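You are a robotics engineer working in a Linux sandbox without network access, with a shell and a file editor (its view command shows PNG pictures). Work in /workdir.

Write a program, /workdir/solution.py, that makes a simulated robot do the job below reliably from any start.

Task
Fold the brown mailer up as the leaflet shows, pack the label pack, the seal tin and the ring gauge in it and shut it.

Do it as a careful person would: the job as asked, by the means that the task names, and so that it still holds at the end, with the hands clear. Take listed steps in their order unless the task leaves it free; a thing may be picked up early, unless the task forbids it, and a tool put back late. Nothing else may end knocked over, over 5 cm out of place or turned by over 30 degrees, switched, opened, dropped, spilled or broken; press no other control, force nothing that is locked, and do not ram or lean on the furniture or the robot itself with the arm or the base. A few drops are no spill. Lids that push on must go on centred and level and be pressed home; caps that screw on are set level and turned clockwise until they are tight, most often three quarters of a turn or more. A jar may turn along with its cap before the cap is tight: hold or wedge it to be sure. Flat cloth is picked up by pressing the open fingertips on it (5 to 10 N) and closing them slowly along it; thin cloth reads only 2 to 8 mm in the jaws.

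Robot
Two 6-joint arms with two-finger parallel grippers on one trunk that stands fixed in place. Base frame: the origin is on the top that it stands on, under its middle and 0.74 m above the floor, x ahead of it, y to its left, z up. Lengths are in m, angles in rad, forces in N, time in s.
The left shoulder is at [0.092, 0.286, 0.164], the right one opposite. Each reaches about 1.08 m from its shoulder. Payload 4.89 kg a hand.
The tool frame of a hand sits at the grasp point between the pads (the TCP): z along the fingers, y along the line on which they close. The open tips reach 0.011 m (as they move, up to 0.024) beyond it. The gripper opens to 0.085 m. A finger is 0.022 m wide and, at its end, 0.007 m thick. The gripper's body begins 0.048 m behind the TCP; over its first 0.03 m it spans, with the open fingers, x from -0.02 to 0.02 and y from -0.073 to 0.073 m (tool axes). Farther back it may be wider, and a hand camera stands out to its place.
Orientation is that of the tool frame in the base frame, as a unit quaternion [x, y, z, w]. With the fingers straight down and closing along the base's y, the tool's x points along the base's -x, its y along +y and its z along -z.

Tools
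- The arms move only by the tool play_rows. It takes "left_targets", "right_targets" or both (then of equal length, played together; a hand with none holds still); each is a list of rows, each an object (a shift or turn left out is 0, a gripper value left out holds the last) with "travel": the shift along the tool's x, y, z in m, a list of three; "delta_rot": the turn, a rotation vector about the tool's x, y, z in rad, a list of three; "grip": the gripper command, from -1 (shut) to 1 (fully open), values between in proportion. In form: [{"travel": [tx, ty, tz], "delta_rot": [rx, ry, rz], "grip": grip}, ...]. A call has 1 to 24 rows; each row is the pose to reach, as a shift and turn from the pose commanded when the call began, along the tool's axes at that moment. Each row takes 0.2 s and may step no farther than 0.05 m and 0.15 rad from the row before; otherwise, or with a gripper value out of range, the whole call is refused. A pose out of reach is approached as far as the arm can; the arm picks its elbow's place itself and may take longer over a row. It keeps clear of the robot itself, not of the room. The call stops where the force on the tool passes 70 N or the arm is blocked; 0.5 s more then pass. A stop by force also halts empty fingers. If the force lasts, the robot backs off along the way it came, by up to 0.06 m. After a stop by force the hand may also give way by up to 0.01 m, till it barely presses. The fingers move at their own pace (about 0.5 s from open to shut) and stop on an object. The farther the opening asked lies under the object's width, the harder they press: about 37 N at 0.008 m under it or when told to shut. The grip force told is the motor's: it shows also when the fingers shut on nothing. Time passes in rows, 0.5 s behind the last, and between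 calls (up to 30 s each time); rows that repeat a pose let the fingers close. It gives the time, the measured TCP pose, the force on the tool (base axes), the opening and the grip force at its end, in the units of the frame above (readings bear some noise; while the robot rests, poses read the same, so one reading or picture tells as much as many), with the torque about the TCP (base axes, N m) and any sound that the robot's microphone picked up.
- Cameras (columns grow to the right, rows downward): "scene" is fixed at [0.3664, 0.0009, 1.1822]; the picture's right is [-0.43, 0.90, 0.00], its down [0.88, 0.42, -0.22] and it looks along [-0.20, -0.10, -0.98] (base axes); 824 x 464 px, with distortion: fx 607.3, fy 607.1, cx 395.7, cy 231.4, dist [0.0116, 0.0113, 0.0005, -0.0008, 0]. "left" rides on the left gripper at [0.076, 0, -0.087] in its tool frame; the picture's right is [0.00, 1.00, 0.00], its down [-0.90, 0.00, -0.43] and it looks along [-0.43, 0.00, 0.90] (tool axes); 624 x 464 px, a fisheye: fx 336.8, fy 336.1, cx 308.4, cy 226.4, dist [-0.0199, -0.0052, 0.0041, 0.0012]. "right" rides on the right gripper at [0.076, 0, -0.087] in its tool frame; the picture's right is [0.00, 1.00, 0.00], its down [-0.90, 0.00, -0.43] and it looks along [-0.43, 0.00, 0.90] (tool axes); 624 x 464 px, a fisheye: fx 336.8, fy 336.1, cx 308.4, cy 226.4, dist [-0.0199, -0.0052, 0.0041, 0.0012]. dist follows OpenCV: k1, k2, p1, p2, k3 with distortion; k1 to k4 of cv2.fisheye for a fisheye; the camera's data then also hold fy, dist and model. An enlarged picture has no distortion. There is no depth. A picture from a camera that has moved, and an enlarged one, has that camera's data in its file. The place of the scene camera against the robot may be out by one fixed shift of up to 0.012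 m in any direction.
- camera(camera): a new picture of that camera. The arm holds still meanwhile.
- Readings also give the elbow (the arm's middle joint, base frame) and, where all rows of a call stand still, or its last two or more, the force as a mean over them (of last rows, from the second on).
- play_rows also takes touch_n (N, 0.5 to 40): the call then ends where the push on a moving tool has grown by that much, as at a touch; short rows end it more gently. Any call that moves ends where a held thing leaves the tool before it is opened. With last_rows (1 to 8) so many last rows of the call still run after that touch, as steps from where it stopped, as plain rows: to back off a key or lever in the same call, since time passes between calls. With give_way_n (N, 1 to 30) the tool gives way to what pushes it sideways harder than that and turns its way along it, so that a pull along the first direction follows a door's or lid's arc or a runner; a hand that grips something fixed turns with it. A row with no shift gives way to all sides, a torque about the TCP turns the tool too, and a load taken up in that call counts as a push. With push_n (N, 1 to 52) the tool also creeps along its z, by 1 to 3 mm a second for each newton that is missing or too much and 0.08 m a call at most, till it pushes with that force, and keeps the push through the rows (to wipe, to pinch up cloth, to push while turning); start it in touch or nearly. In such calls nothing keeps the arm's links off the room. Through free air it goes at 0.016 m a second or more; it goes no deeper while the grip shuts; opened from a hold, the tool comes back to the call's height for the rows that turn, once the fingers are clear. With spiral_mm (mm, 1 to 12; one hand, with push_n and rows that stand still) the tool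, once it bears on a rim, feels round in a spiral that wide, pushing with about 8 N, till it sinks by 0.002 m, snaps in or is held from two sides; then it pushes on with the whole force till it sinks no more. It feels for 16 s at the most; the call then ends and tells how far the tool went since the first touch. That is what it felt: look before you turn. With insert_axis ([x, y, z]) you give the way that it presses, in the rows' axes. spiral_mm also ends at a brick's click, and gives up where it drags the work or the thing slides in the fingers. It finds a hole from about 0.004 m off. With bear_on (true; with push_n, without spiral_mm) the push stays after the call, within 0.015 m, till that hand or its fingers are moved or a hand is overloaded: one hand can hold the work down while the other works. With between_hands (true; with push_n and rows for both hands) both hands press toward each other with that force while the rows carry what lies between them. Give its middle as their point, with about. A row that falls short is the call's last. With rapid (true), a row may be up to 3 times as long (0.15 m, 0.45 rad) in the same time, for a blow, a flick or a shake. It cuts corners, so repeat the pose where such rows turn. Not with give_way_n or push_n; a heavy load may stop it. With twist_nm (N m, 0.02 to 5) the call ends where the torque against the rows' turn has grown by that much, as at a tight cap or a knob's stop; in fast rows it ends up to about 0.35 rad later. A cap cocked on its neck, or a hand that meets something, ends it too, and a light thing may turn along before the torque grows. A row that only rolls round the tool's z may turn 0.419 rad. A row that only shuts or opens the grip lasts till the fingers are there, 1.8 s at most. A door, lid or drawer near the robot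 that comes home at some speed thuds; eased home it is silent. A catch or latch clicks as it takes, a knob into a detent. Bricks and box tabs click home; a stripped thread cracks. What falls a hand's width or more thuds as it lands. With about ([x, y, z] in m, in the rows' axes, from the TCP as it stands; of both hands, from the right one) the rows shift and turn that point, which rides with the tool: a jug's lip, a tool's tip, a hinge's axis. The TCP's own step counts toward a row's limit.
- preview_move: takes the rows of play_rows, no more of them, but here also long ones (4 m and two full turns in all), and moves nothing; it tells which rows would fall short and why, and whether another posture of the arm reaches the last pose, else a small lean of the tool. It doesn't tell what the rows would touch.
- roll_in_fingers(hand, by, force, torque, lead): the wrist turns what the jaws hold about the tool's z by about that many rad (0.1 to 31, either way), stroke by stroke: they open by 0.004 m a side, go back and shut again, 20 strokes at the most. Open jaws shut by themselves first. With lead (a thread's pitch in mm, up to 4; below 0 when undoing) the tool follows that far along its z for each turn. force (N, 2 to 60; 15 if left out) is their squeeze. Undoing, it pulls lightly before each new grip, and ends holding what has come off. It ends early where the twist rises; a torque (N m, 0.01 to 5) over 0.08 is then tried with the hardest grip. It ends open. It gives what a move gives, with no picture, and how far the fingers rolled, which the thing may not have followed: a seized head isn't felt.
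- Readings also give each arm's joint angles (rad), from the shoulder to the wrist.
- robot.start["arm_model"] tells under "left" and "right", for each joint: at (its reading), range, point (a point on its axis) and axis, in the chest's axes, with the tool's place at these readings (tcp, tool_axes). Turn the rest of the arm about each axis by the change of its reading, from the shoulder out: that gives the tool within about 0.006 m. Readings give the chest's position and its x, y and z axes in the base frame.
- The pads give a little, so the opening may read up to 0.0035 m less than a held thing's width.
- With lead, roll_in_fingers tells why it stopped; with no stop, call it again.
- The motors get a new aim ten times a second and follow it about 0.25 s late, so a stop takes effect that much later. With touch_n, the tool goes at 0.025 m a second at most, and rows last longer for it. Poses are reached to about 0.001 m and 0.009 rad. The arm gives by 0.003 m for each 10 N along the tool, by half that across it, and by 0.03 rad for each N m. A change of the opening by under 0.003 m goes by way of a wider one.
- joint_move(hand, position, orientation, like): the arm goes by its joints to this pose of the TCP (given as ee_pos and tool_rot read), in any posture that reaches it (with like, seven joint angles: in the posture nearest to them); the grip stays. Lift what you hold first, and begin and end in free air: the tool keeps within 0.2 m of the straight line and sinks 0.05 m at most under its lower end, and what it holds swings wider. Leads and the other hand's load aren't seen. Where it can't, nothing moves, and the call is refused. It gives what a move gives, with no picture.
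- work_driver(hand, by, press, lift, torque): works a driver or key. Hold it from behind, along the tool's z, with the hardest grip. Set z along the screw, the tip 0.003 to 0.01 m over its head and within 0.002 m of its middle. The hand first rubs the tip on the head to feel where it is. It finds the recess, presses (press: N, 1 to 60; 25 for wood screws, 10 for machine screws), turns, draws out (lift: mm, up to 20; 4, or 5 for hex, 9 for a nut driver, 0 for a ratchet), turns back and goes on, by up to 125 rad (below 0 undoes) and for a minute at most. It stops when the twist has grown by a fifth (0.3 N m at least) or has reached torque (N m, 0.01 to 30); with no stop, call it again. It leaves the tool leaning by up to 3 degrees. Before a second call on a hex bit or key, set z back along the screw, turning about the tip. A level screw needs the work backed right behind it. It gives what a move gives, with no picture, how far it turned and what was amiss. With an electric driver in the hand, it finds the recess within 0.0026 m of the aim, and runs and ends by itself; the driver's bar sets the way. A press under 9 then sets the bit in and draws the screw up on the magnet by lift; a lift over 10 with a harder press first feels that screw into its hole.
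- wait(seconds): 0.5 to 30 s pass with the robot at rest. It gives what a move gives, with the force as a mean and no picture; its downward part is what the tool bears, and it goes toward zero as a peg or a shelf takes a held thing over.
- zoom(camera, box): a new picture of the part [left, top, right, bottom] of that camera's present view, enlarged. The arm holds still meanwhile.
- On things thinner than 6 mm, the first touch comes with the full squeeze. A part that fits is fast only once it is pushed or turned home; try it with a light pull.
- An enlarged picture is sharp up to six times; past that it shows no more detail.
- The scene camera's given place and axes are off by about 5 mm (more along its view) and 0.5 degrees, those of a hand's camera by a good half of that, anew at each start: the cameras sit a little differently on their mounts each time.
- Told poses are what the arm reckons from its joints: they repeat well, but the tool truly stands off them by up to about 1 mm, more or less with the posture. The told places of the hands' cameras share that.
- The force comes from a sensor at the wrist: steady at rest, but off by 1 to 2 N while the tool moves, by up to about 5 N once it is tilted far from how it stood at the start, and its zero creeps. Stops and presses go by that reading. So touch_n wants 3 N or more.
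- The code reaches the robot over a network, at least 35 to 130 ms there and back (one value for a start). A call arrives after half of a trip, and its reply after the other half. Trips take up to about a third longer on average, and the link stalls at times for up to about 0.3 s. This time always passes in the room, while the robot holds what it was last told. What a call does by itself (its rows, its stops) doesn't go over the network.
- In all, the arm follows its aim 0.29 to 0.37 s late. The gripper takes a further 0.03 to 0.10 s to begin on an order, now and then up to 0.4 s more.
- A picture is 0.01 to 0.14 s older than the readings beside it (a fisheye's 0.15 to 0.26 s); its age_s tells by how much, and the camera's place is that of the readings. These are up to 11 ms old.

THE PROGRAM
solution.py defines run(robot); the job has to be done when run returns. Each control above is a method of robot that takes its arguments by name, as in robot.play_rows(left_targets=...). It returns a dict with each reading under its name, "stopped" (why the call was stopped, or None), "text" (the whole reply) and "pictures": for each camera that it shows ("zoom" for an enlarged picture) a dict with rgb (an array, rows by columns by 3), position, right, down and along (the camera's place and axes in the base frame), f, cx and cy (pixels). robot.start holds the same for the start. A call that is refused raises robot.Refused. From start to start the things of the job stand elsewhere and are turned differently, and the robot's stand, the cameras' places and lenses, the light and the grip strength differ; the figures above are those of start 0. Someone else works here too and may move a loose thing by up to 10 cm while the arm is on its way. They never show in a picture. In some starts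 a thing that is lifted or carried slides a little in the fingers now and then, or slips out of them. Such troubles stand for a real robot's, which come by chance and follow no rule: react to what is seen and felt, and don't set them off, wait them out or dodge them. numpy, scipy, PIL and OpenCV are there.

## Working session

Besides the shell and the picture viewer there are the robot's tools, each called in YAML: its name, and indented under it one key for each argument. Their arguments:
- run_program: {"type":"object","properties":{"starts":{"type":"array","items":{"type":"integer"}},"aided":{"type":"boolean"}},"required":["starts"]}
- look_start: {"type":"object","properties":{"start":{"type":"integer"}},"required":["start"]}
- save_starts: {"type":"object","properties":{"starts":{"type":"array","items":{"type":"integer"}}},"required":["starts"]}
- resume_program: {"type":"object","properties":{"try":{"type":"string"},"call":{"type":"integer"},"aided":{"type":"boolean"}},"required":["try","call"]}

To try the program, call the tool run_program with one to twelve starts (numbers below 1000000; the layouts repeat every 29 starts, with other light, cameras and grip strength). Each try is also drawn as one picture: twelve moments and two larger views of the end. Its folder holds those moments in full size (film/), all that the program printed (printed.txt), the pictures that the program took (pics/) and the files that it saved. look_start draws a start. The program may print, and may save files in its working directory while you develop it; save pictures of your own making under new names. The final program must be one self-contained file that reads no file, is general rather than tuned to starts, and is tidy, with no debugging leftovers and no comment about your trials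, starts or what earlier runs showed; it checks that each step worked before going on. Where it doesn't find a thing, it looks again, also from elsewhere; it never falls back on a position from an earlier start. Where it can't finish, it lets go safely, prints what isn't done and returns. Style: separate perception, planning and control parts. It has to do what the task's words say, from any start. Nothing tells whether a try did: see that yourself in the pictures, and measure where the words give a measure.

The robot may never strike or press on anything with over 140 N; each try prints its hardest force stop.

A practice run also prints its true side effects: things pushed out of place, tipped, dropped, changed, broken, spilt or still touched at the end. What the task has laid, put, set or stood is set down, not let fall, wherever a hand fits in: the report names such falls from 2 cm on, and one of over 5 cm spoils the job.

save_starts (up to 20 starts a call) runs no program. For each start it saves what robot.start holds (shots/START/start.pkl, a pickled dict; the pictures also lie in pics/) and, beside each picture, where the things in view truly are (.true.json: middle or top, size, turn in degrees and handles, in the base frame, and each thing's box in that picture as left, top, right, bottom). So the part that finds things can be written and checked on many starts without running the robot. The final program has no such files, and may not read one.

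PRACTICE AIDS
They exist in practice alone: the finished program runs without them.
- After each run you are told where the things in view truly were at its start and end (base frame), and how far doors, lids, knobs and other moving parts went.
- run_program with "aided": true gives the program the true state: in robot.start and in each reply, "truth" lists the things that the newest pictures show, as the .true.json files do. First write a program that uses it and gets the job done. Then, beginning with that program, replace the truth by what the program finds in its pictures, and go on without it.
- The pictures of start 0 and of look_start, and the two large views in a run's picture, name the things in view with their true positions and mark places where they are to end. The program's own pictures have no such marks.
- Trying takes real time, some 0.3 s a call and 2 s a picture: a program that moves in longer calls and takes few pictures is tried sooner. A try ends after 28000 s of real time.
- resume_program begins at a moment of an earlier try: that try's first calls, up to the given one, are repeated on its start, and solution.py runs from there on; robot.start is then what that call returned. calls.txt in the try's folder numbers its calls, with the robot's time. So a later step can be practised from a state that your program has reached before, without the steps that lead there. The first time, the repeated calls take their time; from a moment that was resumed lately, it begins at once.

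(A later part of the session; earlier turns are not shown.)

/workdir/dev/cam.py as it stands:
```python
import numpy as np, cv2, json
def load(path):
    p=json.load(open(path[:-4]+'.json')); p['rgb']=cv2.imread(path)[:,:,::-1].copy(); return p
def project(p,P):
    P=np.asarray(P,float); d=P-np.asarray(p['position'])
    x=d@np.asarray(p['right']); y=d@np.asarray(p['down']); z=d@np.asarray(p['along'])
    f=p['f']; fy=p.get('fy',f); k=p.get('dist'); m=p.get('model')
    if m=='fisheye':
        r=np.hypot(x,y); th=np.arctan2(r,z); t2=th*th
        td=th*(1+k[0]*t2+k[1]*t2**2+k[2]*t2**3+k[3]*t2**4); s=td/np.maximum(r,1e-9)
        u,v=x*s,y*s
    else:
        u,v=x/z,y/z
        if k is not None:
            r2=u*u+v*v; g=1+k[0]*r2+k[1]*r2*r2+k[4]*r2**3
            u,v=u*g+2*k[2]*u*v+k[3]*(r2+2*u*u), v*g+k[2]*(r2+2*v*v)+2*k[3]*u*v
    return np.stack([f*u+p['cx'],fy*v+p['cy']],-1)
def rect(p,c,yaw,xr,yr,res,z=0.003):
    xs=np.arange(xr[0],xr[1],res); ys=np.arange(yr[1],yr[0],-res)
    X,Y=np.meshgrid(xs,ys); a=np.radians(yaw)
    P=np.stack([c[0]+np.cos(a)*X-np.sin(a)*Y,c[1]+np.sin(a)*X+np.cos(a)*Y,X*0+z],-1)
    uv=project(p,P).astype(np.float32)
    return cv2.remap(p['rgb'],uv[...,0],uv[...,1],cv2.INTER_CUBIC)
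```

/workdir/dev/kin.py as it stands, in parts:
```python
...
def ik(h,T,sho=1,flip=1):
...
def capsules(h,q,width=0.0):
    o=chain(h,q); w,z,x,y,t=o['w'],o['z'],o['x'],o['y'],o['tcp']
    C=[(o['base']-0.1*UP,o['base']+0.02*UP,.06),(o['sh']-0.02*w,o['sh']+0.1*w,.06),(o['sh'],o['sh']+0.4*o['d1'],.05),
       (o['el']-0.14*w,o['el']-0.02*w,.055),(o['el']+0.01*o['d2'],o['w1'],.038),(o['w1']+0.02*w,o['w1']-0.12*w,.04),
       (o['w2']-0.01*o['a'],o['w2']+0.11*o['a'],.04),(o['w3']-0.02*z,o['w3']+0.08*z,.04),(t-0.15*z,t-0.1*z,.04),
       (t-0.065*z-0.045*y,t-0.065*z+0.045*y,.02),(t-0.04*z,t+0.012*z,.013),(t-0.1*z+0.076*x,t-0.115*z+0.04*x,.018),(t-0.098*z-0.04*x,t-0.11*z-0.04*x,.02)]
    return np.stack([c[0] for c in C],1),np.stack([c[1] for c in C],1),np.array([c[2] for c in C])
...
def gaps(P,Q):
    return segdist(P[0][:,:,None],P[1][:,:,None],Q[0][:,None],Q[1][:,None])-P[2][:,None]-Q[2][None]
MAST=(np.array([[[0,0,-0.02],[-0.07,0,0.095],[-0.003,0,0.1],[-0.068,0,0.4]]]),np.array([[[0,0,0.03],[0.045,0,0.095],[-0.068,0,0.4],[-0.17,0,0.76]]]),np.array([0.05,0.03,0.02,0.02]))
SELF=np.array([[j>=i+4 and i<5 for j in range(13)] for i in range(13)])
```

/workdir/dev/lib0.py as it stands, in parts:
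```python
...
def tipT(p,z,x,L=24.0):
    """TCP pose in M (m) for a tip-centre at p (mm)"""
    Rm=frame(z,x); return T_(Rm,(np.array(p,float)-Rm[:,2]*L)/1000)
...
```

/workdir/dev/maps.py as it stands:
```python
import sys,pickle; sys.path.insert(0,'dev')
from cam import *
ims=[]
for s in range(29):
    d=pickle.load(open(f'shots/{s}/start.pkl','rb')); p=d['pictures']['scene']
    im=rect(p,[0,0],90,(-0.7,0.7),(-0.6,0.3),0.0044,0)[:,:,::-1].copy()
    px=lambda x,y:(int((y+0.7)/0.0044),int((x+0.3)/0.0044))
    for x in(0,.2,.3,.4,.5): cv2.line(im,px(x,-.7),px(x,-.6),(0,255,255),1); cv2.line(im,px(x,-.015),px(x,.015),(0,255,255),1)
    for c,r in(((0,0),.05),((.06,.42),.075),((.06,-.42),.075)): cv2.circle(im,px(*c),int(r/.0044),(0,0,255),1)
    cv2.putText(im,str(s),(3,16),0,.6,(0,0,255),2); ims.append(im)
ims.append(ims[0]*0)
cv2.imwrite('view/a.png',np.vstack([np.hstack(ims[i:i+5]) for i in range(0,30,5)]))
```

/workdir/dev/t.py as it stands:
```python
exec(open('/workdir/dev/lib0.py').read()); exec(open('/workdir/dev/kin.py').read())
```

run_program:
  starts: [45,74,103]
  aided: true

```text
start 45: the program ran to its end; ended at 164 s after 29 calls; force stops 0; side effects: sample mailer is still touched; sample mailer front is still touched; picture: runs/021_start45/film.png
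truly, at the start (base frame, m): brown mailer middle [0.331, -0.148, 0.002], turned 81.0 degrees; label pack middle [0.18, -0.611, 0.008], turned -157.0 degrees; brown mailer inside top [0.327, -0.147, 0.003], turned 81.0 degrees; seal tin middle [0.328, 0.189, 0.008], turned 92.0 degrees; ring gauge middle [0.15, 0.08, 0.008], turned 18.0 degrees; brown mailer right front ear middle [0.436, -0.047, 0.002], turned to -0.0 degrees (shut 90.0, open 0.0); brown mailer front wall middle [0.42, -0.161, 0.002], turned to 0.0 degrees (shut 90.0, open 0.0); brown mailer right wall top middle [0.356, 0.014, 0.002], turned to 0.0 degrees (shut 90.0, open 0.0); brown mailer right inner wall middle [0.361, 0.05, 0.002], turned to 0.0 degrees (shut 90.0, open 0.0); brown mailer right outer wall middle [0.35, -0.022, 0.002], turned to -0.0 degrees (shut 90.0, open 0.0); brown mailer right back ear middle [0.261, -0.021, 0.002], turned to 0.0 degrees (shut 90.0, open 0.0)
truly, at the end (base frame, m): brown mailer middle [0.33, -0.149, 0.002], turned 81.0 degrees; label pack middle [0.18, -0.611, 0.008], turned -157.0 degrees; brown mailer inside top [0.326, -0.148, 0.003], turned 81.0 degrees; seal tin middle [0.328, 0.189, 0.008], turned 92.0 degrees; ring gauge middle [0.15, 0.08, 0.008], turned 18.0 degrees; brown mailer front wall middle [0.378, -0.157, 0.034], turned to 103.2 degrees (shut 90.0, open 0.0); brown mailer back wall middle [0.241, -0.134, 0.002], turned to 0.0 degrees (shut 90.0, open 0.0); brown mailer left front ear middle [0.36, -0.27, 0.033], turned to 0.0 degrees (shut 90.0, open 0.0); brown mailer left outer wall middle [0.309, -0.274, 0.002], turned to 0.0 degrees (shut 90.0, open 0.0); brown mailer right back ear middle [0.261, -0.021, 0.002], turned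 to 0.0 degrees (shut 90.0, open 0.0); brown mailer right outer wall middle [0.351, -0.024, 0.002], turned to 0.3 degrees (shut 90.0, open 0.0); brown mailer left back ear middle [0.224, -0.248, 0.002], turned to 0.1 degrees (shut 90.0, open 0.0); brown mailer right front ear middle [0.397, -0.043, 0.033], turned to 0.0 degrees (shut 90.0, open 0.0); brown mailer lid middle [0.154, -0.12, 0.002], turned to -0.0 degrees (shut 90.0, open 0.0); brown mailer left wall top middle [0.303, -0.311, 0.002], turned to -0.0 degrees (shut 90.0, open 0.0); brown mailer right wall top middle [0.357, 0.013, 0.002], turned to -0.1 degrees (shut 90.0, open 0.0)
truly, parts that move: brown mailer right front ear turns from 90 (shut) to 0 (open) degrees: -0 at the start, -0 to -0 on the way, 0 at the end; brown mailer front wall turns from 90 (shut) to 0 (open) degrees: 0 at the start, 0 to 103.2 on the way, 103.2 at the end; brown mailer right wall top turns from 90 (shut) to 0 (open) degrees: 0 at the start, -0.1 to 0 on the way, -0.1 at the end; brown mailer right inner wall turns from 90 (shut) to 0 (open) degrees: 0 at the start, 0 to 0 on the way, 0 at the end; brown mailer right outer wall turns from 90 (shut) to 0 (open) degrees: -0 at the start, -0 to 0.4 on the way, 0.3 at the end; brown mailer right back ear turns from 90 (shut) to 0 (open) degrees: 0 at the start, 0 to 0 on the way, 0 at the end; brown mailer back wall turns from 90 (shut) to 0 (open) degrees: -0 at the start, -0 to -0 on the way, 0 at the end; brown mailer left outer wall turns from 90 (shut) to 0 (open) degrees: -0 at the start, -0 to -0 on the way, 0 at the end
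hold [ -45.1 -139.8    0.6] [ 0.7  0.1 -0.5] Fn 0.51 0.0 10.4
[ 4.7067  1.6061 22.87  ]
touch [ -46.6 -133.1    2.3] [ -3.2 -15.8  -0.4] Fn 0.78 1.4 12.4
arc [ -46.2 -113.5   47.9] [ -3.5 -11.3   5.1] Fn 4.35 44.8 14.9
rel [ -45.2 -149.9   45.1] [ -3.5 -11.3   5.1] Fn -1.41 17.8 15.9
under [ -44.4 -117.     8.5] [ -3.5 -11.3   5.1] Fn 0.28 25.6 17.6
push30 [ -45.  -112.2   20.3] [ 0.3 -0.8 -2.9] Fn 2.79 35.6 19.0
push45 [ -45.3 -104.    31. ] [ 0.5 -2.  -3.7] Fn 3.98 46.8 20.3
push60 [-45.1 -93.7  39.9] [ 0.8 -3.3 -2.6] Fn 4.15 58.5 21.7
push75 [-45.  -81.4  46. ] [-0.5 -3.6 -2.3] Fn 4.11 73.0 23.0
push90 [-45.1 -68.1  48.5] [ 0.1 -3.6 -2. ] Fn 3.71 87.8 24.4
push105 [-45.3 -55.5  47.3] [-0.1 -3.5 -0.3] Fn 3.34 101.7 25.7
held [-45.3 -55.5  47.3] [-0.1 -3.5 -0.3] Fn 3.34 101.7 25.7
  rest [ -44.8 -104.1   32.1] [-0.1 -3.5 -0.3] Fn 2.84 50.3 27.0
held [-45.2 -54.9  47.2] [ 0.1 -4.1 -1.9] Fn 3.60 102.5 39.3
  rest [ -44.8 -103.7   31.6] [ 0.1 -4.1 -1.9] Fn 4.52 59.5 40.7
held [-45.4 -54.6  47.2] [ 0.1 -3.3 -1.1] Fn 2.96 102.7 63.0
  rest [ -45.4 -103.7   31.9] [ 0.1 -3.3 -1.1] Fn 3.40 59.9 64.3
held [-44.8 -54.4  46.9] [-0.9 -2.8 -1.6] Fn 2.34 103.0 96.6
  rest [ -45.2 -104.1   31.4] [-0.9 -2.8 -1.6] Fn 3.17 60.0 97.9
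held [-45.4 -54.5  47.1] [-0.7 -2.8 -1.4] Fn 2.37 103.0 160.8
  rest [ -45.3 -103.5   31.8] [-0.7 -2.8 -1.4] Fn 3.09 60.0 162.1

start 74: the program ran to its end; ended at 172 s after 31 calls; force stops 0; side effects: sample mailer is still touched; sample mailer front is still touched; picture: runs/021_start74/film.png
truly, at the start (base frame, m): brown mailer middle [0.331, -0.148, 0.002], turned 81.0 degrees; label pack middle [0.18, -0.611, 0.008], turned -157.0 degrees; brown mailer inside top [0.327, -0.147, 0.003], turned 81.0 degrees; seal tin middle [0.328, 0.189, 0.008], turned 92.0 degrees; ring gauge middle [0.15, 0.08, 0.008], turned 18.0 degrees; brown mailer right front ear middle [0.436, -0.047, 0.002], turned to -0.0 degrees (shut 90.0, open 0.0); brown mailer front wall middle [0.42, -0.161, 0.002], turned to 0.0 degrees (shut 90.0, open 0.0); brown mailer right outer wall middle [0.35, -0.022, 0.002], turned to -0.0 degrees (shut 90.0, open 0.0); brown mailer right wall top middle [0.356, 0.014, 0.002], turned to 0.0 degrees (shut 90.0, open 0.0); brown mailer right inner wall middle [0.361, 0.05, 0.002], turned to 0.0 degrees (shut 90.0, open 0.0); brown mailer right back ear middle [0.261, -0.021, 0.002], turned to 0.0 degrees (shut 90.0, open 0.0); brown mailer left front ear middle [0.402, -0.275, 0.002], turned to -0.0 degrees (shut 90.0, open 0.0); brown mailer back wall middle [0.242, -0.134, 0.002], turned to -0.0 degrees (shut 90.0, open 0.0); brown mailer left outer wall middle [0.312, -0.273, 0.002], turned to -0.0 degrees (shut 90.0, open 0.0); brown mailer left inner wall middle [0.301, -0.345, 0.002], turned to 0.0 degrees (shut 90.0, open 0.0); brown mailer left wall top middle [0.307, -0.31, 0.002], turned to 0.0 degrees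 (shut 90.0, open 0.0)
truly, at the end (base frame, m): brown mailer middle [0.33, -0.149, 0.002], turned 81.0 degrees; label pack middle [0.18, -0.611, 0.008], turned -157.0 degrees; brown mailer inside top [0.326, -0.148, 0.003], turned 81.0 degrees; seal tin middle [0.328, 0.189, 0.008], turned 92.0 degrees; ring gauge middle [0.15, 0.08, 0.008], turned 18.0 degrees; brown mailer front wall middle [0.363, -0.154, 0.026], turned to 133.5 degrees (shut 90.0, open 0.0); brown mailer back wall middle [0.241, -0.134, 0.002], turned to 0.0 degrees (shut 90.0, open 0.0); brown mailer left front ear middle [0.346, -0.268, 0.025], turned to 0.0 degrees (shut 90.0, open 0.0); brown mailer left outer wall middle [0.31, -0.274, 0.002], turned to 0.0 degrees (shut 90.0, open 0.0); brown mailer right back ear middle [0.261, -0.021, 0.002], turned to 0.0 degrees (shut 90.0, open 0.0); brown mailer right front ear middle [0.383, -0.041, 0.025], turned to -0.0 degrees (shut 90.0, open 0.0); brown mailer right outer wall middle [0.351, -0.023, 0.002], turned to 0.1 degrees (shut 90.0, open 0.0); brown mailer left back ear middle [0.224, -0.248, 0.002], turned to 0.1 degrees (shut 90.0, open 0.0); brown mailer left wall top middle [0.304, -0.31, 0.002], turned to -0.0 degrees (shut 90.0, open 0.0); brown mailer lid middle [0.154, -0.12, 0.002], turned to -0.0 degrees (shut 90.0, open 0.0); brown mailer right wall top middle [0.356, 0.013, 0.002], turned to -0.1 degrees (shut 90.0, open 0.0)
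truly, parts that move: brown mailer right front ear turns from 90 (shut) to 0 (open) degrees: -0 at the start, -0.1 to -0 on the way, -0 at the end; brown mailer front wall turns from 90 (shut) to 0 (open) degrees: 0 at the start, 0 to 133.5 on the way, 133.5 at the end; brown mailer right outer wall turns from 90 (shut) to 0 (open) degrees: -0 at the start, -0 to 0.5 on the way, 0.1 at the end; brown mailer right wall top turns from 90 (shut) to 0 (open) degrees: 0 at the start, -0.1 to 0 on the way, -0.1 at the end; brown mailer right inner wall turns from 90 (shut) to 0 (open) degrees: 0 at the start, 0 to 0 on the way, 0 at the end; brown mailer right back ear turns from 90 (shut) to 0 (open) degrees: 0 at the start, 0 to 0 on the way, 0 at the end; brown mailer left front ear turns from 90 (shut) to 0 (open) degrees: -0 at the start, -0 to -0 on the way, 0 at the end; brown mailer back wall turns from 90 (shut) to 0 (open) degrees: -0 at the start, -0 to -0 on the way, 0 at the end
hold [ -45.2 -140.1    0.5] [-0.3 -0.2  0.2] Fn -0.24 0.0 11.0
[ 4.325   0.7559 28.33  ]
touch [ -46.5 -133.     2.5] [ -3.8 -16.    0.4] Fn -0.05 1.4 12.9
arc [ -46.1 -113.8   48. ] [ -4.  -10.6   5.1] Fn 3.78 44.6 15.5
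rel [ -44.8 -149.9   45. ] [ -4.  -10.6   5.1] Fn -1.65 17.7 16.4
under [ -44.6 -116.9    8.5] [ -4.  -10.6   5.1] Fn -0.04 25.6 18.2
push30 [ -45.2 -111.9   20.6] [ 0.  -0.  -1.7] Fn 1.37 35.9 19.5
push45 [ -45.1 -104.5   31.6] [-0.9 -0.8 -2.8] Fn 2.49 46.8 20.9
push60 [-45.  -93.9  40.6] [-2.  -1.6 -1.9] Fn 2.30 58.4 22.2
push75 [-45.  -81.4  46.4] [-0.2 -2.6 -1. ] Fn 2.74 73.2 23.6
push90 [-45.  -68.6  48.8] [-0.3 -2.6 -0.8] Fn 2.68 87.2 24.9
push105 [-45.  -55.8  47.9] [-1.1 -2.4  1.5] Fn 2.63 101.4 26.3
push120 [-45.1 -41.9  42.8] [-0.2 -2.2  1.3] Fn 2.58 117.4 27.6
push135 [-44.7 -31.2  35.1] [-1.2 -2.3  1.8] Fn 2.85 132.3 29.0
held [-44.7 -31.2  35.1] [-1.2 -2.3  1.8] Fn 2.85 132.3 29.0
  rest [ -45.2 -103.7   31.7] [-1.2 -2.3  1.8] Fn 1.42 67.5 30.7
held [-45.2 -30.9  34.4] [-0.3 -1.9  1.4] Fn 2.30 132.8 43.5
  rest [ -44.9 -104.    31.5] [-0.3 -1.9  1.4] Fn 1.54 78.6 45.3
held [-45.1 -31.1  34.5] [-0.5 -1.9  1. ] Fn 2.07 132.7 68.0
  rest [ -45.1 -104.3   31.3] [-0.5 -1.9  1. ] Fn 1.67 78.8 69.8
held [-45.1 -31.   34.4] [-0.9 -1.8  1.3] Fn 2.20 133.1 102.6
  rest [ -44.5 -103.6   32. ] [-0.9 -1.8  1.3] Fn 1.53 79.0 104.3
held [-45.  -30.7  34.6] [-0.6 -1.6  1.5] Fn 2.20 133.1 167.8
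  rest [ -45.4 -104.    32.2] [-0.6 -1.6  1.5] Fn 1.24 79.0 169.5

start 103: the program ran to its end; ended at 48 s after 25 calls; force stops 1, the hardest at 70 N; side effects: none; picture: runs/021_start103/film.png
truly, at the start (base frame, m): brown mailer middle [0.331, -0.148, 0.002], turned 81.0 degrees; label pack middle [0.18, -0.611, 0.008], turned -157.0 degrees; brown mailer inside top [0.327, -0.147, 0.003], turned 81.0 degrees; seal tin middle [0.328, 0.189, 0.008], turned 92.0 degrees; ring gauge middle [0.15, 0.08, 0.008], turned 18.0 degrees; brown mailer right outer wall middle [0.35, -0.022, 0.002], turned to -0.0 degrees (shut 90.0, open 0.0); brown mailer right front ear middle [0.436, -0.047, 0.002], turned to -0.0 degrees (shut 90.0, open 0.0); brown mailer right wall top middle [0.356, 0.014, 0.002], turned to 0.0 degrees (shut 90.0, open 0.0); brown mailer right inner wall middle [0.361, 0.05, 0.002], turned to 0.0 degrees (shut 90.0, open 0.0); brown mailer right back ear middle [0.261, -0.021, 0.002], turned to 0.0 degrees (shut 90.0, open 0.0); brown mailer front wall middle [0.42, -0.161, 0.002], turned to 0.0 degrees (shut 90.0, open 0.0); brown mailer back wall middle [0.242, -0.134, 0.002], turned to -0.0 degrees (shut 90.0, open 0.0); brown mailer right lid wing middle [0.171, -0.015, 0.002], turned to 0.0 degrees (shut 90.0, open 0.0); brown mailer left front ear middle [0.402, -0.275, 0.002], turned to -0.0 degrees (shut 90.0, open 0.0); brown mailer lid middle [0.155, -0.121, 0.002], turned to -0.0 degrees (shut 90.0, open 0.0); brown mailer left outer wall middle [0.312, -0.273, 0.002], turned to -0.0 degrees (shut 90.0, open 0.0)
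truly, at the end (base frame, m): brown mailer middle [0.331, -0.148, 0.002], turned 81.0 degrees; label pack middle [0.18, -0.611, 0.008], turned -157.0 degrees; brown mailer inside top [0.327, -0.147, 0.003], turned 81.0 degrees; seal tin middle [0.328, 0.189, 0.008], turned 92.0 degrees; ring gauge middle [0.15, 0.08, 0.008], turned 18.0 degrees; brown mailer left front ear middle [0.402, -0.275, 0.002], turned to -0.0 degrees (shut 90.0, open 0.0); brown mailer left inner wall middle [0.301, -0.345, 0.002], turned to 0.0 degrees (shut 90.0, open 0.0); brown mailer left wall top middle [0.307, -0.31, 0.002], turned to 0.0 degrees (shut 90.0, open 0.0); brown mailer left outer wall middle [0.312, -0.273, 0.002], turned to -0.0 degrees (shut 90.0, open 0.0); brown mailer front wall middle [0.42, -0.161, 0.002], turned to 0.0 degrees (shut 90.0, open 0.0); brown mailer left back ear middle [0.226, -0.248, 0.002], turned to 0.0 degrees (shut 90.0, open 0.0); brown mailer back wall middle [0.242, -0.134, 0.002], turned to -0.0 degrees (shut 90.0, open 0.0); brown mailer left lid wing middle [0.139, -0.227, 0.002], turned to 0.0 degrees (shut 90.0, open 0.0); brown mailer right outer wall middle [0.35, -0.022, 0.002], turned to -0.0 degrees (shut 90.0, open 0.0); brown mailer right front ear middle [0.436, -0.047, 0.002], turned to -0.0 degrees (shut 90.0, open 0.0); brown mailer right wall top middle [0.356, 0.014, 0.002], turned to 0.0 degrees (shut 90.0, open 0.0)
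truly, parts that move: brown mailer right outer wall turns from 90 (shut) to 0 (open) degrees: -0 at the start, -0 to -0 on the way, -0 at the end; brown mailer right front ear turns from 90 (shut) to 0 (open) degrees: -0 at the start, -0 to -0 on the way, -0 at the end; brown mailer right wall top turns from 90 (shut) to 0 (open) degrees: 0 at the start, 0 to 0 on the way, 0 at the end; brown mailer right inner wall turns from 90 (shut) to 0 (open) degrees: 0 at the start, 0 to 0 on the way, 0 at the end; brown mailer right back ear turns from 90 (shut) to 0 (open) degrees: 0 at the start, 0 to 0 on the way, 0 at the end; brown mailer front wall turns from 90 (shut) to 0 (open) degrees: 0 at the start, 0 to 0 on the way, 0 at the end; brown mailer back wall turns from 90 (shut) to 0 (open) degrees: -0 at the start, -0 to -0 on the way, -0 at the end; brown mailer right lid wing turns from 90 (shut) to 0 (open) degrees: 0 at the start, 0 to 0 on the way, 0 at the end
above [-200.7  -99.7    8. ] [-0.1 -0.8 -0.7] Fn 0.66 0.0 6.8
  # 3 play_rows stopped in row 1 (right hand): the force on the tool passed its limit at 70 N (the readings are from after the stop); the commanded pose is now the measured one
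STOP 3 stopped in row 1 (right hand): the force on the tool passed its limit at 70 N (the readings are from after the
touch [-200.7  -99.8   -0.1] [-0.1 -0.8 -0.7] Fn 0.66 0.0 8.2
time: 8.2
left_ee_pos: [0.3868, -0.0367, 0.3127]
left_tool_rot: [0.0, 1.0, 0.0, 0.0]
left_ft_force: [0.3, 0.3, -0.2]
left_torque: [-0.03, 0.05, 0.0]
left_grip_width: 0.0851
left_finger_force: 0.1
left_joint angles: [0.709, 0.127, 0.0, 1.522, 1.651, 1.571, 0.709]
left_elbow: [0.0971, 0.379, 0.5861]
right_ee_pos: [0.3982, -0.3619, 0.0239]
right_tool_rot: [0.997, -0.077, -0.001, -0.001]
right_ft_force: [0.6, 0.1, 0.5]
right_torque: [-0.05, 0.07, 0.01]
right_grip_width: 0.0
right_finger_force: 0.1
right_joint angles: [-0.232, -0.014, 0.0, 2.553, 2.536, 1.569, 3.061]
right_elbow: [0.0562, -0.4121, 0.5889]
right joints allow a turn about the tool's z of: [0.0, -6.109]
chest position: [-0.0001, -0.0002, 0.1639]
chest axes: [[1.0, 0.0, 0.0], [0.0, 1.0, 0.0], [0.0, 0.0, 1.0]]
stops so far: 1, the hardest at 70 N
stopped in row 1 (right hand): the force on the tool passed its limit at 70 N (the re
w [-200.7  -99.8   -0.1] [ 0.2 -0.   0.5] Fn -0.54 0.0 9.3
up [-200.7  -99.7    2.7] [ 0.1 -0.1 -0.3] Fn 0.34 0.0 11.5
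dz1.0 [-199.7 -100.3    0.7] [ 0.  -0.2 -0.3] Fn 0.30 0.0 13.1
 x [-200.3  -90.6    0.6] [-0.1 -0.2 -0.4] Fn 0.36 0.0 15.2
 y [-209.   -91.     0.6] [ 0.  -0.2 -0.4] Fn 0.43 0.0 18.0
dz0.5 [-200.7 -100.1    0.3] [-0.1 -0.1 -0.2] Fn 0.16 0.0 21.0
 x [-200.3  -90.6    0.1] [ 0.1 -0.3 -0.1] Fn 0.12 0.0 23.1
 y [-209.   -90.2   -0.1] [ 0.1 -0.2 -0.3] Fn 0.34 0.0 25.1
dz0.0 [-201.  -100.4   -0.1] [ 0.  -0.1 -0.3] Fn 0.33 0.0 28.1
 x [-200.6  -90.1   -0.2] [ 0.  -0.4 -0.3] Fn 0.30 0.0 30.2
 y [-209.4  -90.7   -0.2] [ 0.2 -0.1 -0.3] Fn 0.34 0.0 32.1
dz-0.5 [-200.8 -100.    -0.1] [0.2 0.  0.4] Fn -0.37 0.0 35.1
 x [-200.7  -90.5   -0.1] [-0.2 -0.4 -0.2] Fn 0.21 0.0 37.2
 y [-208.9  -90.5   -0.3] [ 0.1 -0.2 -0.3] Fn 0.27 0.0 39.2
dz-1.0 [-201.  -100.2   -0.1] [0.2 0.2 1.6] Fn -1.62 0.0 42.2
 x [-200.6  -91.    -0.2] [-0.2 -2.2  2.9] Fn -2.91 0.0 44.1
 y [-208.7  -90.8   -0.1] [ 2.3 -0.3  3. ] Fn -2.96 0.0 46.1
```

```bash
cd /workdir; ls -l --time-style=full-iso runs/02*/printed.txt runs/02*/solution.py
```

```text
-rw-r--r-- 1 agent agent 2354 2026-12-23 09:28:07.935586205 +0000 runs/021_start103/printed.txt
-rw-r--r-- 1 agent agent 7124 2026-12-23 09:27:08.872816602 +0000 runs/021_start103/solution.py
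-rw-r--r-- 1 agent agent 1364 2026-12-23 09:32:40.138440917 +0000 runs/021_start45/printed.txt
-rw-r--r-- 1 agent agent 7124 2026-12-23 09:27:07.469432639 +0000 runs/021_start45/solution.py
-rw-r--r-- 1 agent agent 1497 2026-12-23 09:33:23.554438968 +0000 runs/021_start74/printed.txt
-rw-r--r-- 1 agent agent 7124 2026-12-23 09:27:06.707423375 +0000 runs/021_start74/solution.py
```

```bash
cd /workdir
cat > dev/a1.py <<'E'
exec(open('/workdir/dev/t.py').read())
def ok(h,Ts):
    best=np.full(len(Ts),-1.0)
    q,m=ik(h,Ts); C=capsules(h,q)
    g=np.where(SELF,gaps(C,C),9).min((1,2))-0.042
    gm=gaps(C,MAST).min((1,2))-0.008
    return np.minimum(np.minimum(g,gm),np.where(m>0.03,9,-1))
for xc in(0.19,0.27,0.33):
  print('xc',xc)
  for X in(-200,-100,0,60,130,200,245):
    out=[]
    for az in range(0,360,45):
        t_ok=-1
        for t in range(0,75,5):
            d=np.array([np.cos(np.radians(az))*np.sin(np.radians(t)),np.sin(np.radians(az))*np.sin(np.radians(t)),np.cos(np.radians(t))])
            Ts=np.array([tipT((xc*1000,X,10),-d,(np.cos(r),np.sin(r),0.001)) for r in np.radians(np.arange(0,360,30))])
            if (ok('left',Ts)>0).sum()>=5: t_ok=t
            else: break
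        out.append(t_ok)
    print('  y',X,'max tilt toward az 0(+x),45,90(+y)..',out)
E
python3 dev/a1.py
```

```text
xc 0.19
  y -200 max tilt toward az 0(+x),45,90(+y).. [70, 70, 70, 30, 55, 45, 60, 70]
  y -100 max tilt toward az 0(+x),45,90(+y).. [70, 70, 70, 40, 25, 65, 70, 70]
  y 0 max tilt toward az 0(+x),45,90(+y).. [70, 70, 40, 55, 30, 70, 70, 70]
  y 60 max tilt toward az 0(+x),45,90(+y).. [70, 70, 25, 25, 40, 40, 70, 70]
  y 130 max tilt toward az 0(+x),45,90(+y).. [70, 70, 10, 10, 50, 45, 70, 70]
  y 200 max tilt toward az 0(+x),45,90(+y).. [70, 70, 0, 0, 0, 50, 70, 70]
  y 245 max tilt toward az 0(+x),45,90(+y).. [-1, -1, -1, -1, -1, -1, -1, -1]
xc 0.27
  y -200 max tilt toward az 0(+x),45,90(+y).. [70, 70, 70, 40, 50, 55, 60, 60]
  y -100 max tilt toward az 0(+x),45,90(+y).. [70, 70, 70, 70, 40, 70, 70, 70]
  y 0 max tilt toward az 0(+x),45,90(+y).. [70, 70, 70, 55, 50, 70, 70, 70]
  y 60 max tilt toward az 0(+x),45,90(+y).. [70, 70, 40, 35, 55, 70, 70, 70]
  y 130 max tilt toward az 0(+x),45,90(+y).. [70, 70, 25, 15, 55, 60, 70, 70]
  y 200 max tilt toward az 0(+x),45,90(+y).. [70, 70, 15, 5, 10, 60, 70, 70]
  y 245 max tilt toward az 0(+x),45,90(+y).. [70, 70, 5, 0, 5, 60, 70, 70]
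xc 0.33
  y -200 max tilt toward az 0(+x),45,90(+y).. [70, 70, 70, 70, 55, 70, 55, 50]
  y -100 max tilt toward az 0(+x),45,90(+y).. [70, 70, 70, 70, 45, 70, 70, 70]
  y 0 max tilt toward az 0(+x),45,90(+y).. [70, 70, 70, 65, 50, 65, 70, 70]
  y 60 max tilt toward az 0(+x),45,90(+y).. [70, 70, 70, 45, 55, 65, 70, 70]
  y 130 max tilt toward az 0(+x),45,90(+y).. [70, 70, 50, 25, 55, 60, 70, 70]
  y 200 max tilt toward az 0(+x),45,90(+y).. [70, 70, 70, 15, 20, 55, 70, 70]
  y 245 max tilt toward az 0(+x),45,90(+y).. [70, 70, 70, 10, 15, 55, 70, 70]
```

```bash
cd /workdir; python3 dev/maps.py; python3 - <<'E'
import json
for s in range(29):
    T={}
    for c in('scene','left','right'):
        for t in json.load(open(f'shots/{s}/pics/000_{c}.true.json'))['things']: T[t['name']]=t
    f=lambda n:(tuple(int(round(v*1000)) for v in T[n]['centre'][:2]) if n in T else None)
    print(s,f('brown mailer'),T['brown mailer']['yaw'],'| L',f('label pack'),'T',f('seal tin'),'R',f('ring gauge'))
E
```

```text
0 (198, -28) 64.0 | L (263, -337) T (245, 311) R (6, 213)
1 (286, 8) 74.0 | L (164, -298) T (198, 317) R (98, 297)
2 (193, 69) 92.0 | L (33, -194) T (314, 359) R (73, 237)
3 (247, 50) 108.0 | L None T (40, 196) R (232, 312)
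4 (317, 65) 86.0 | L (101, -305) T (58, 256) R (295, 348)
5 (254, 73) 124.0 | L (186, -335) T (290, 308) R (-1, 285)
6 (318, -11) 90.0 | L (184, -286) T (226, 336) R (229, 253)
7 (269, -115) 72.0 | L (314, -425) T (257, 149) R (169, 278)
8 (172, 20) 122.0 | L (164, -237) T (233, 259) R (275, 440)
9 (288, -131) 99.0 | L (243, -578) T (103, 82) R (196, 180)
10 (171, -48) 113.0 | L (216, -361) T (217, 239) R (293, 354)
11 (299, 96) 100.0 | L (91, -224) T (331, 399) R (165, 331)
12 (260, -38) 68.0 | L (249, -396) T (252, 313) R (3, 239)
13 (287, -54) 78.0 | L (274, -444) T (55, 271) R (196, 251)
14 (146, 78) -95.0 | L (260, 385) T (250, -303) R (281, -157)
15 (229, 24) 101.0 | L (126, -266) T (172, 361) R None
16 (331, -148) 81.0 | L (180, -611) T (328, 189) R (150, 80)
17 (215, 23) 119.0 | L (163, -274) T (267, 246) R (80, 296)
18 (241, 39) 115.0 | L (219, -343) T (226, 381) R (349, 270)
19 (160, 14) 96.0 | L (323, -375) T (34, 225) R (290, 333)
20 (70, -179) 112.0 | L (152, -615) T (58, 228) R (63, 136)
21 (278, -13) 67.0 | L (258, -383) T (241, 363) R (155, 237)
22 (194, -115) 106.0 | L (197, -435) T (206, 215) R (26, 229)
23 (194, 63) 119.0 | L (364, -266) T (370, 332) R (228, 267)
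24 (171, 260) 85.0 | L (111, -127) T (157, 612) R (299, 478)
25 (251, -17) 69.0 | L (251, -439) T (168, 269) R (259, 265)
26 (212, -58) 122.0 | L (380, -529) T (147, 220) R (239, 208)
27 (238, -62) 64.0 | L (257, -312) T (176, 236) R (26, 187)
28 (214, -100) 66.0 | L (265, -382) T (236, 242) R (-5, 223)
```

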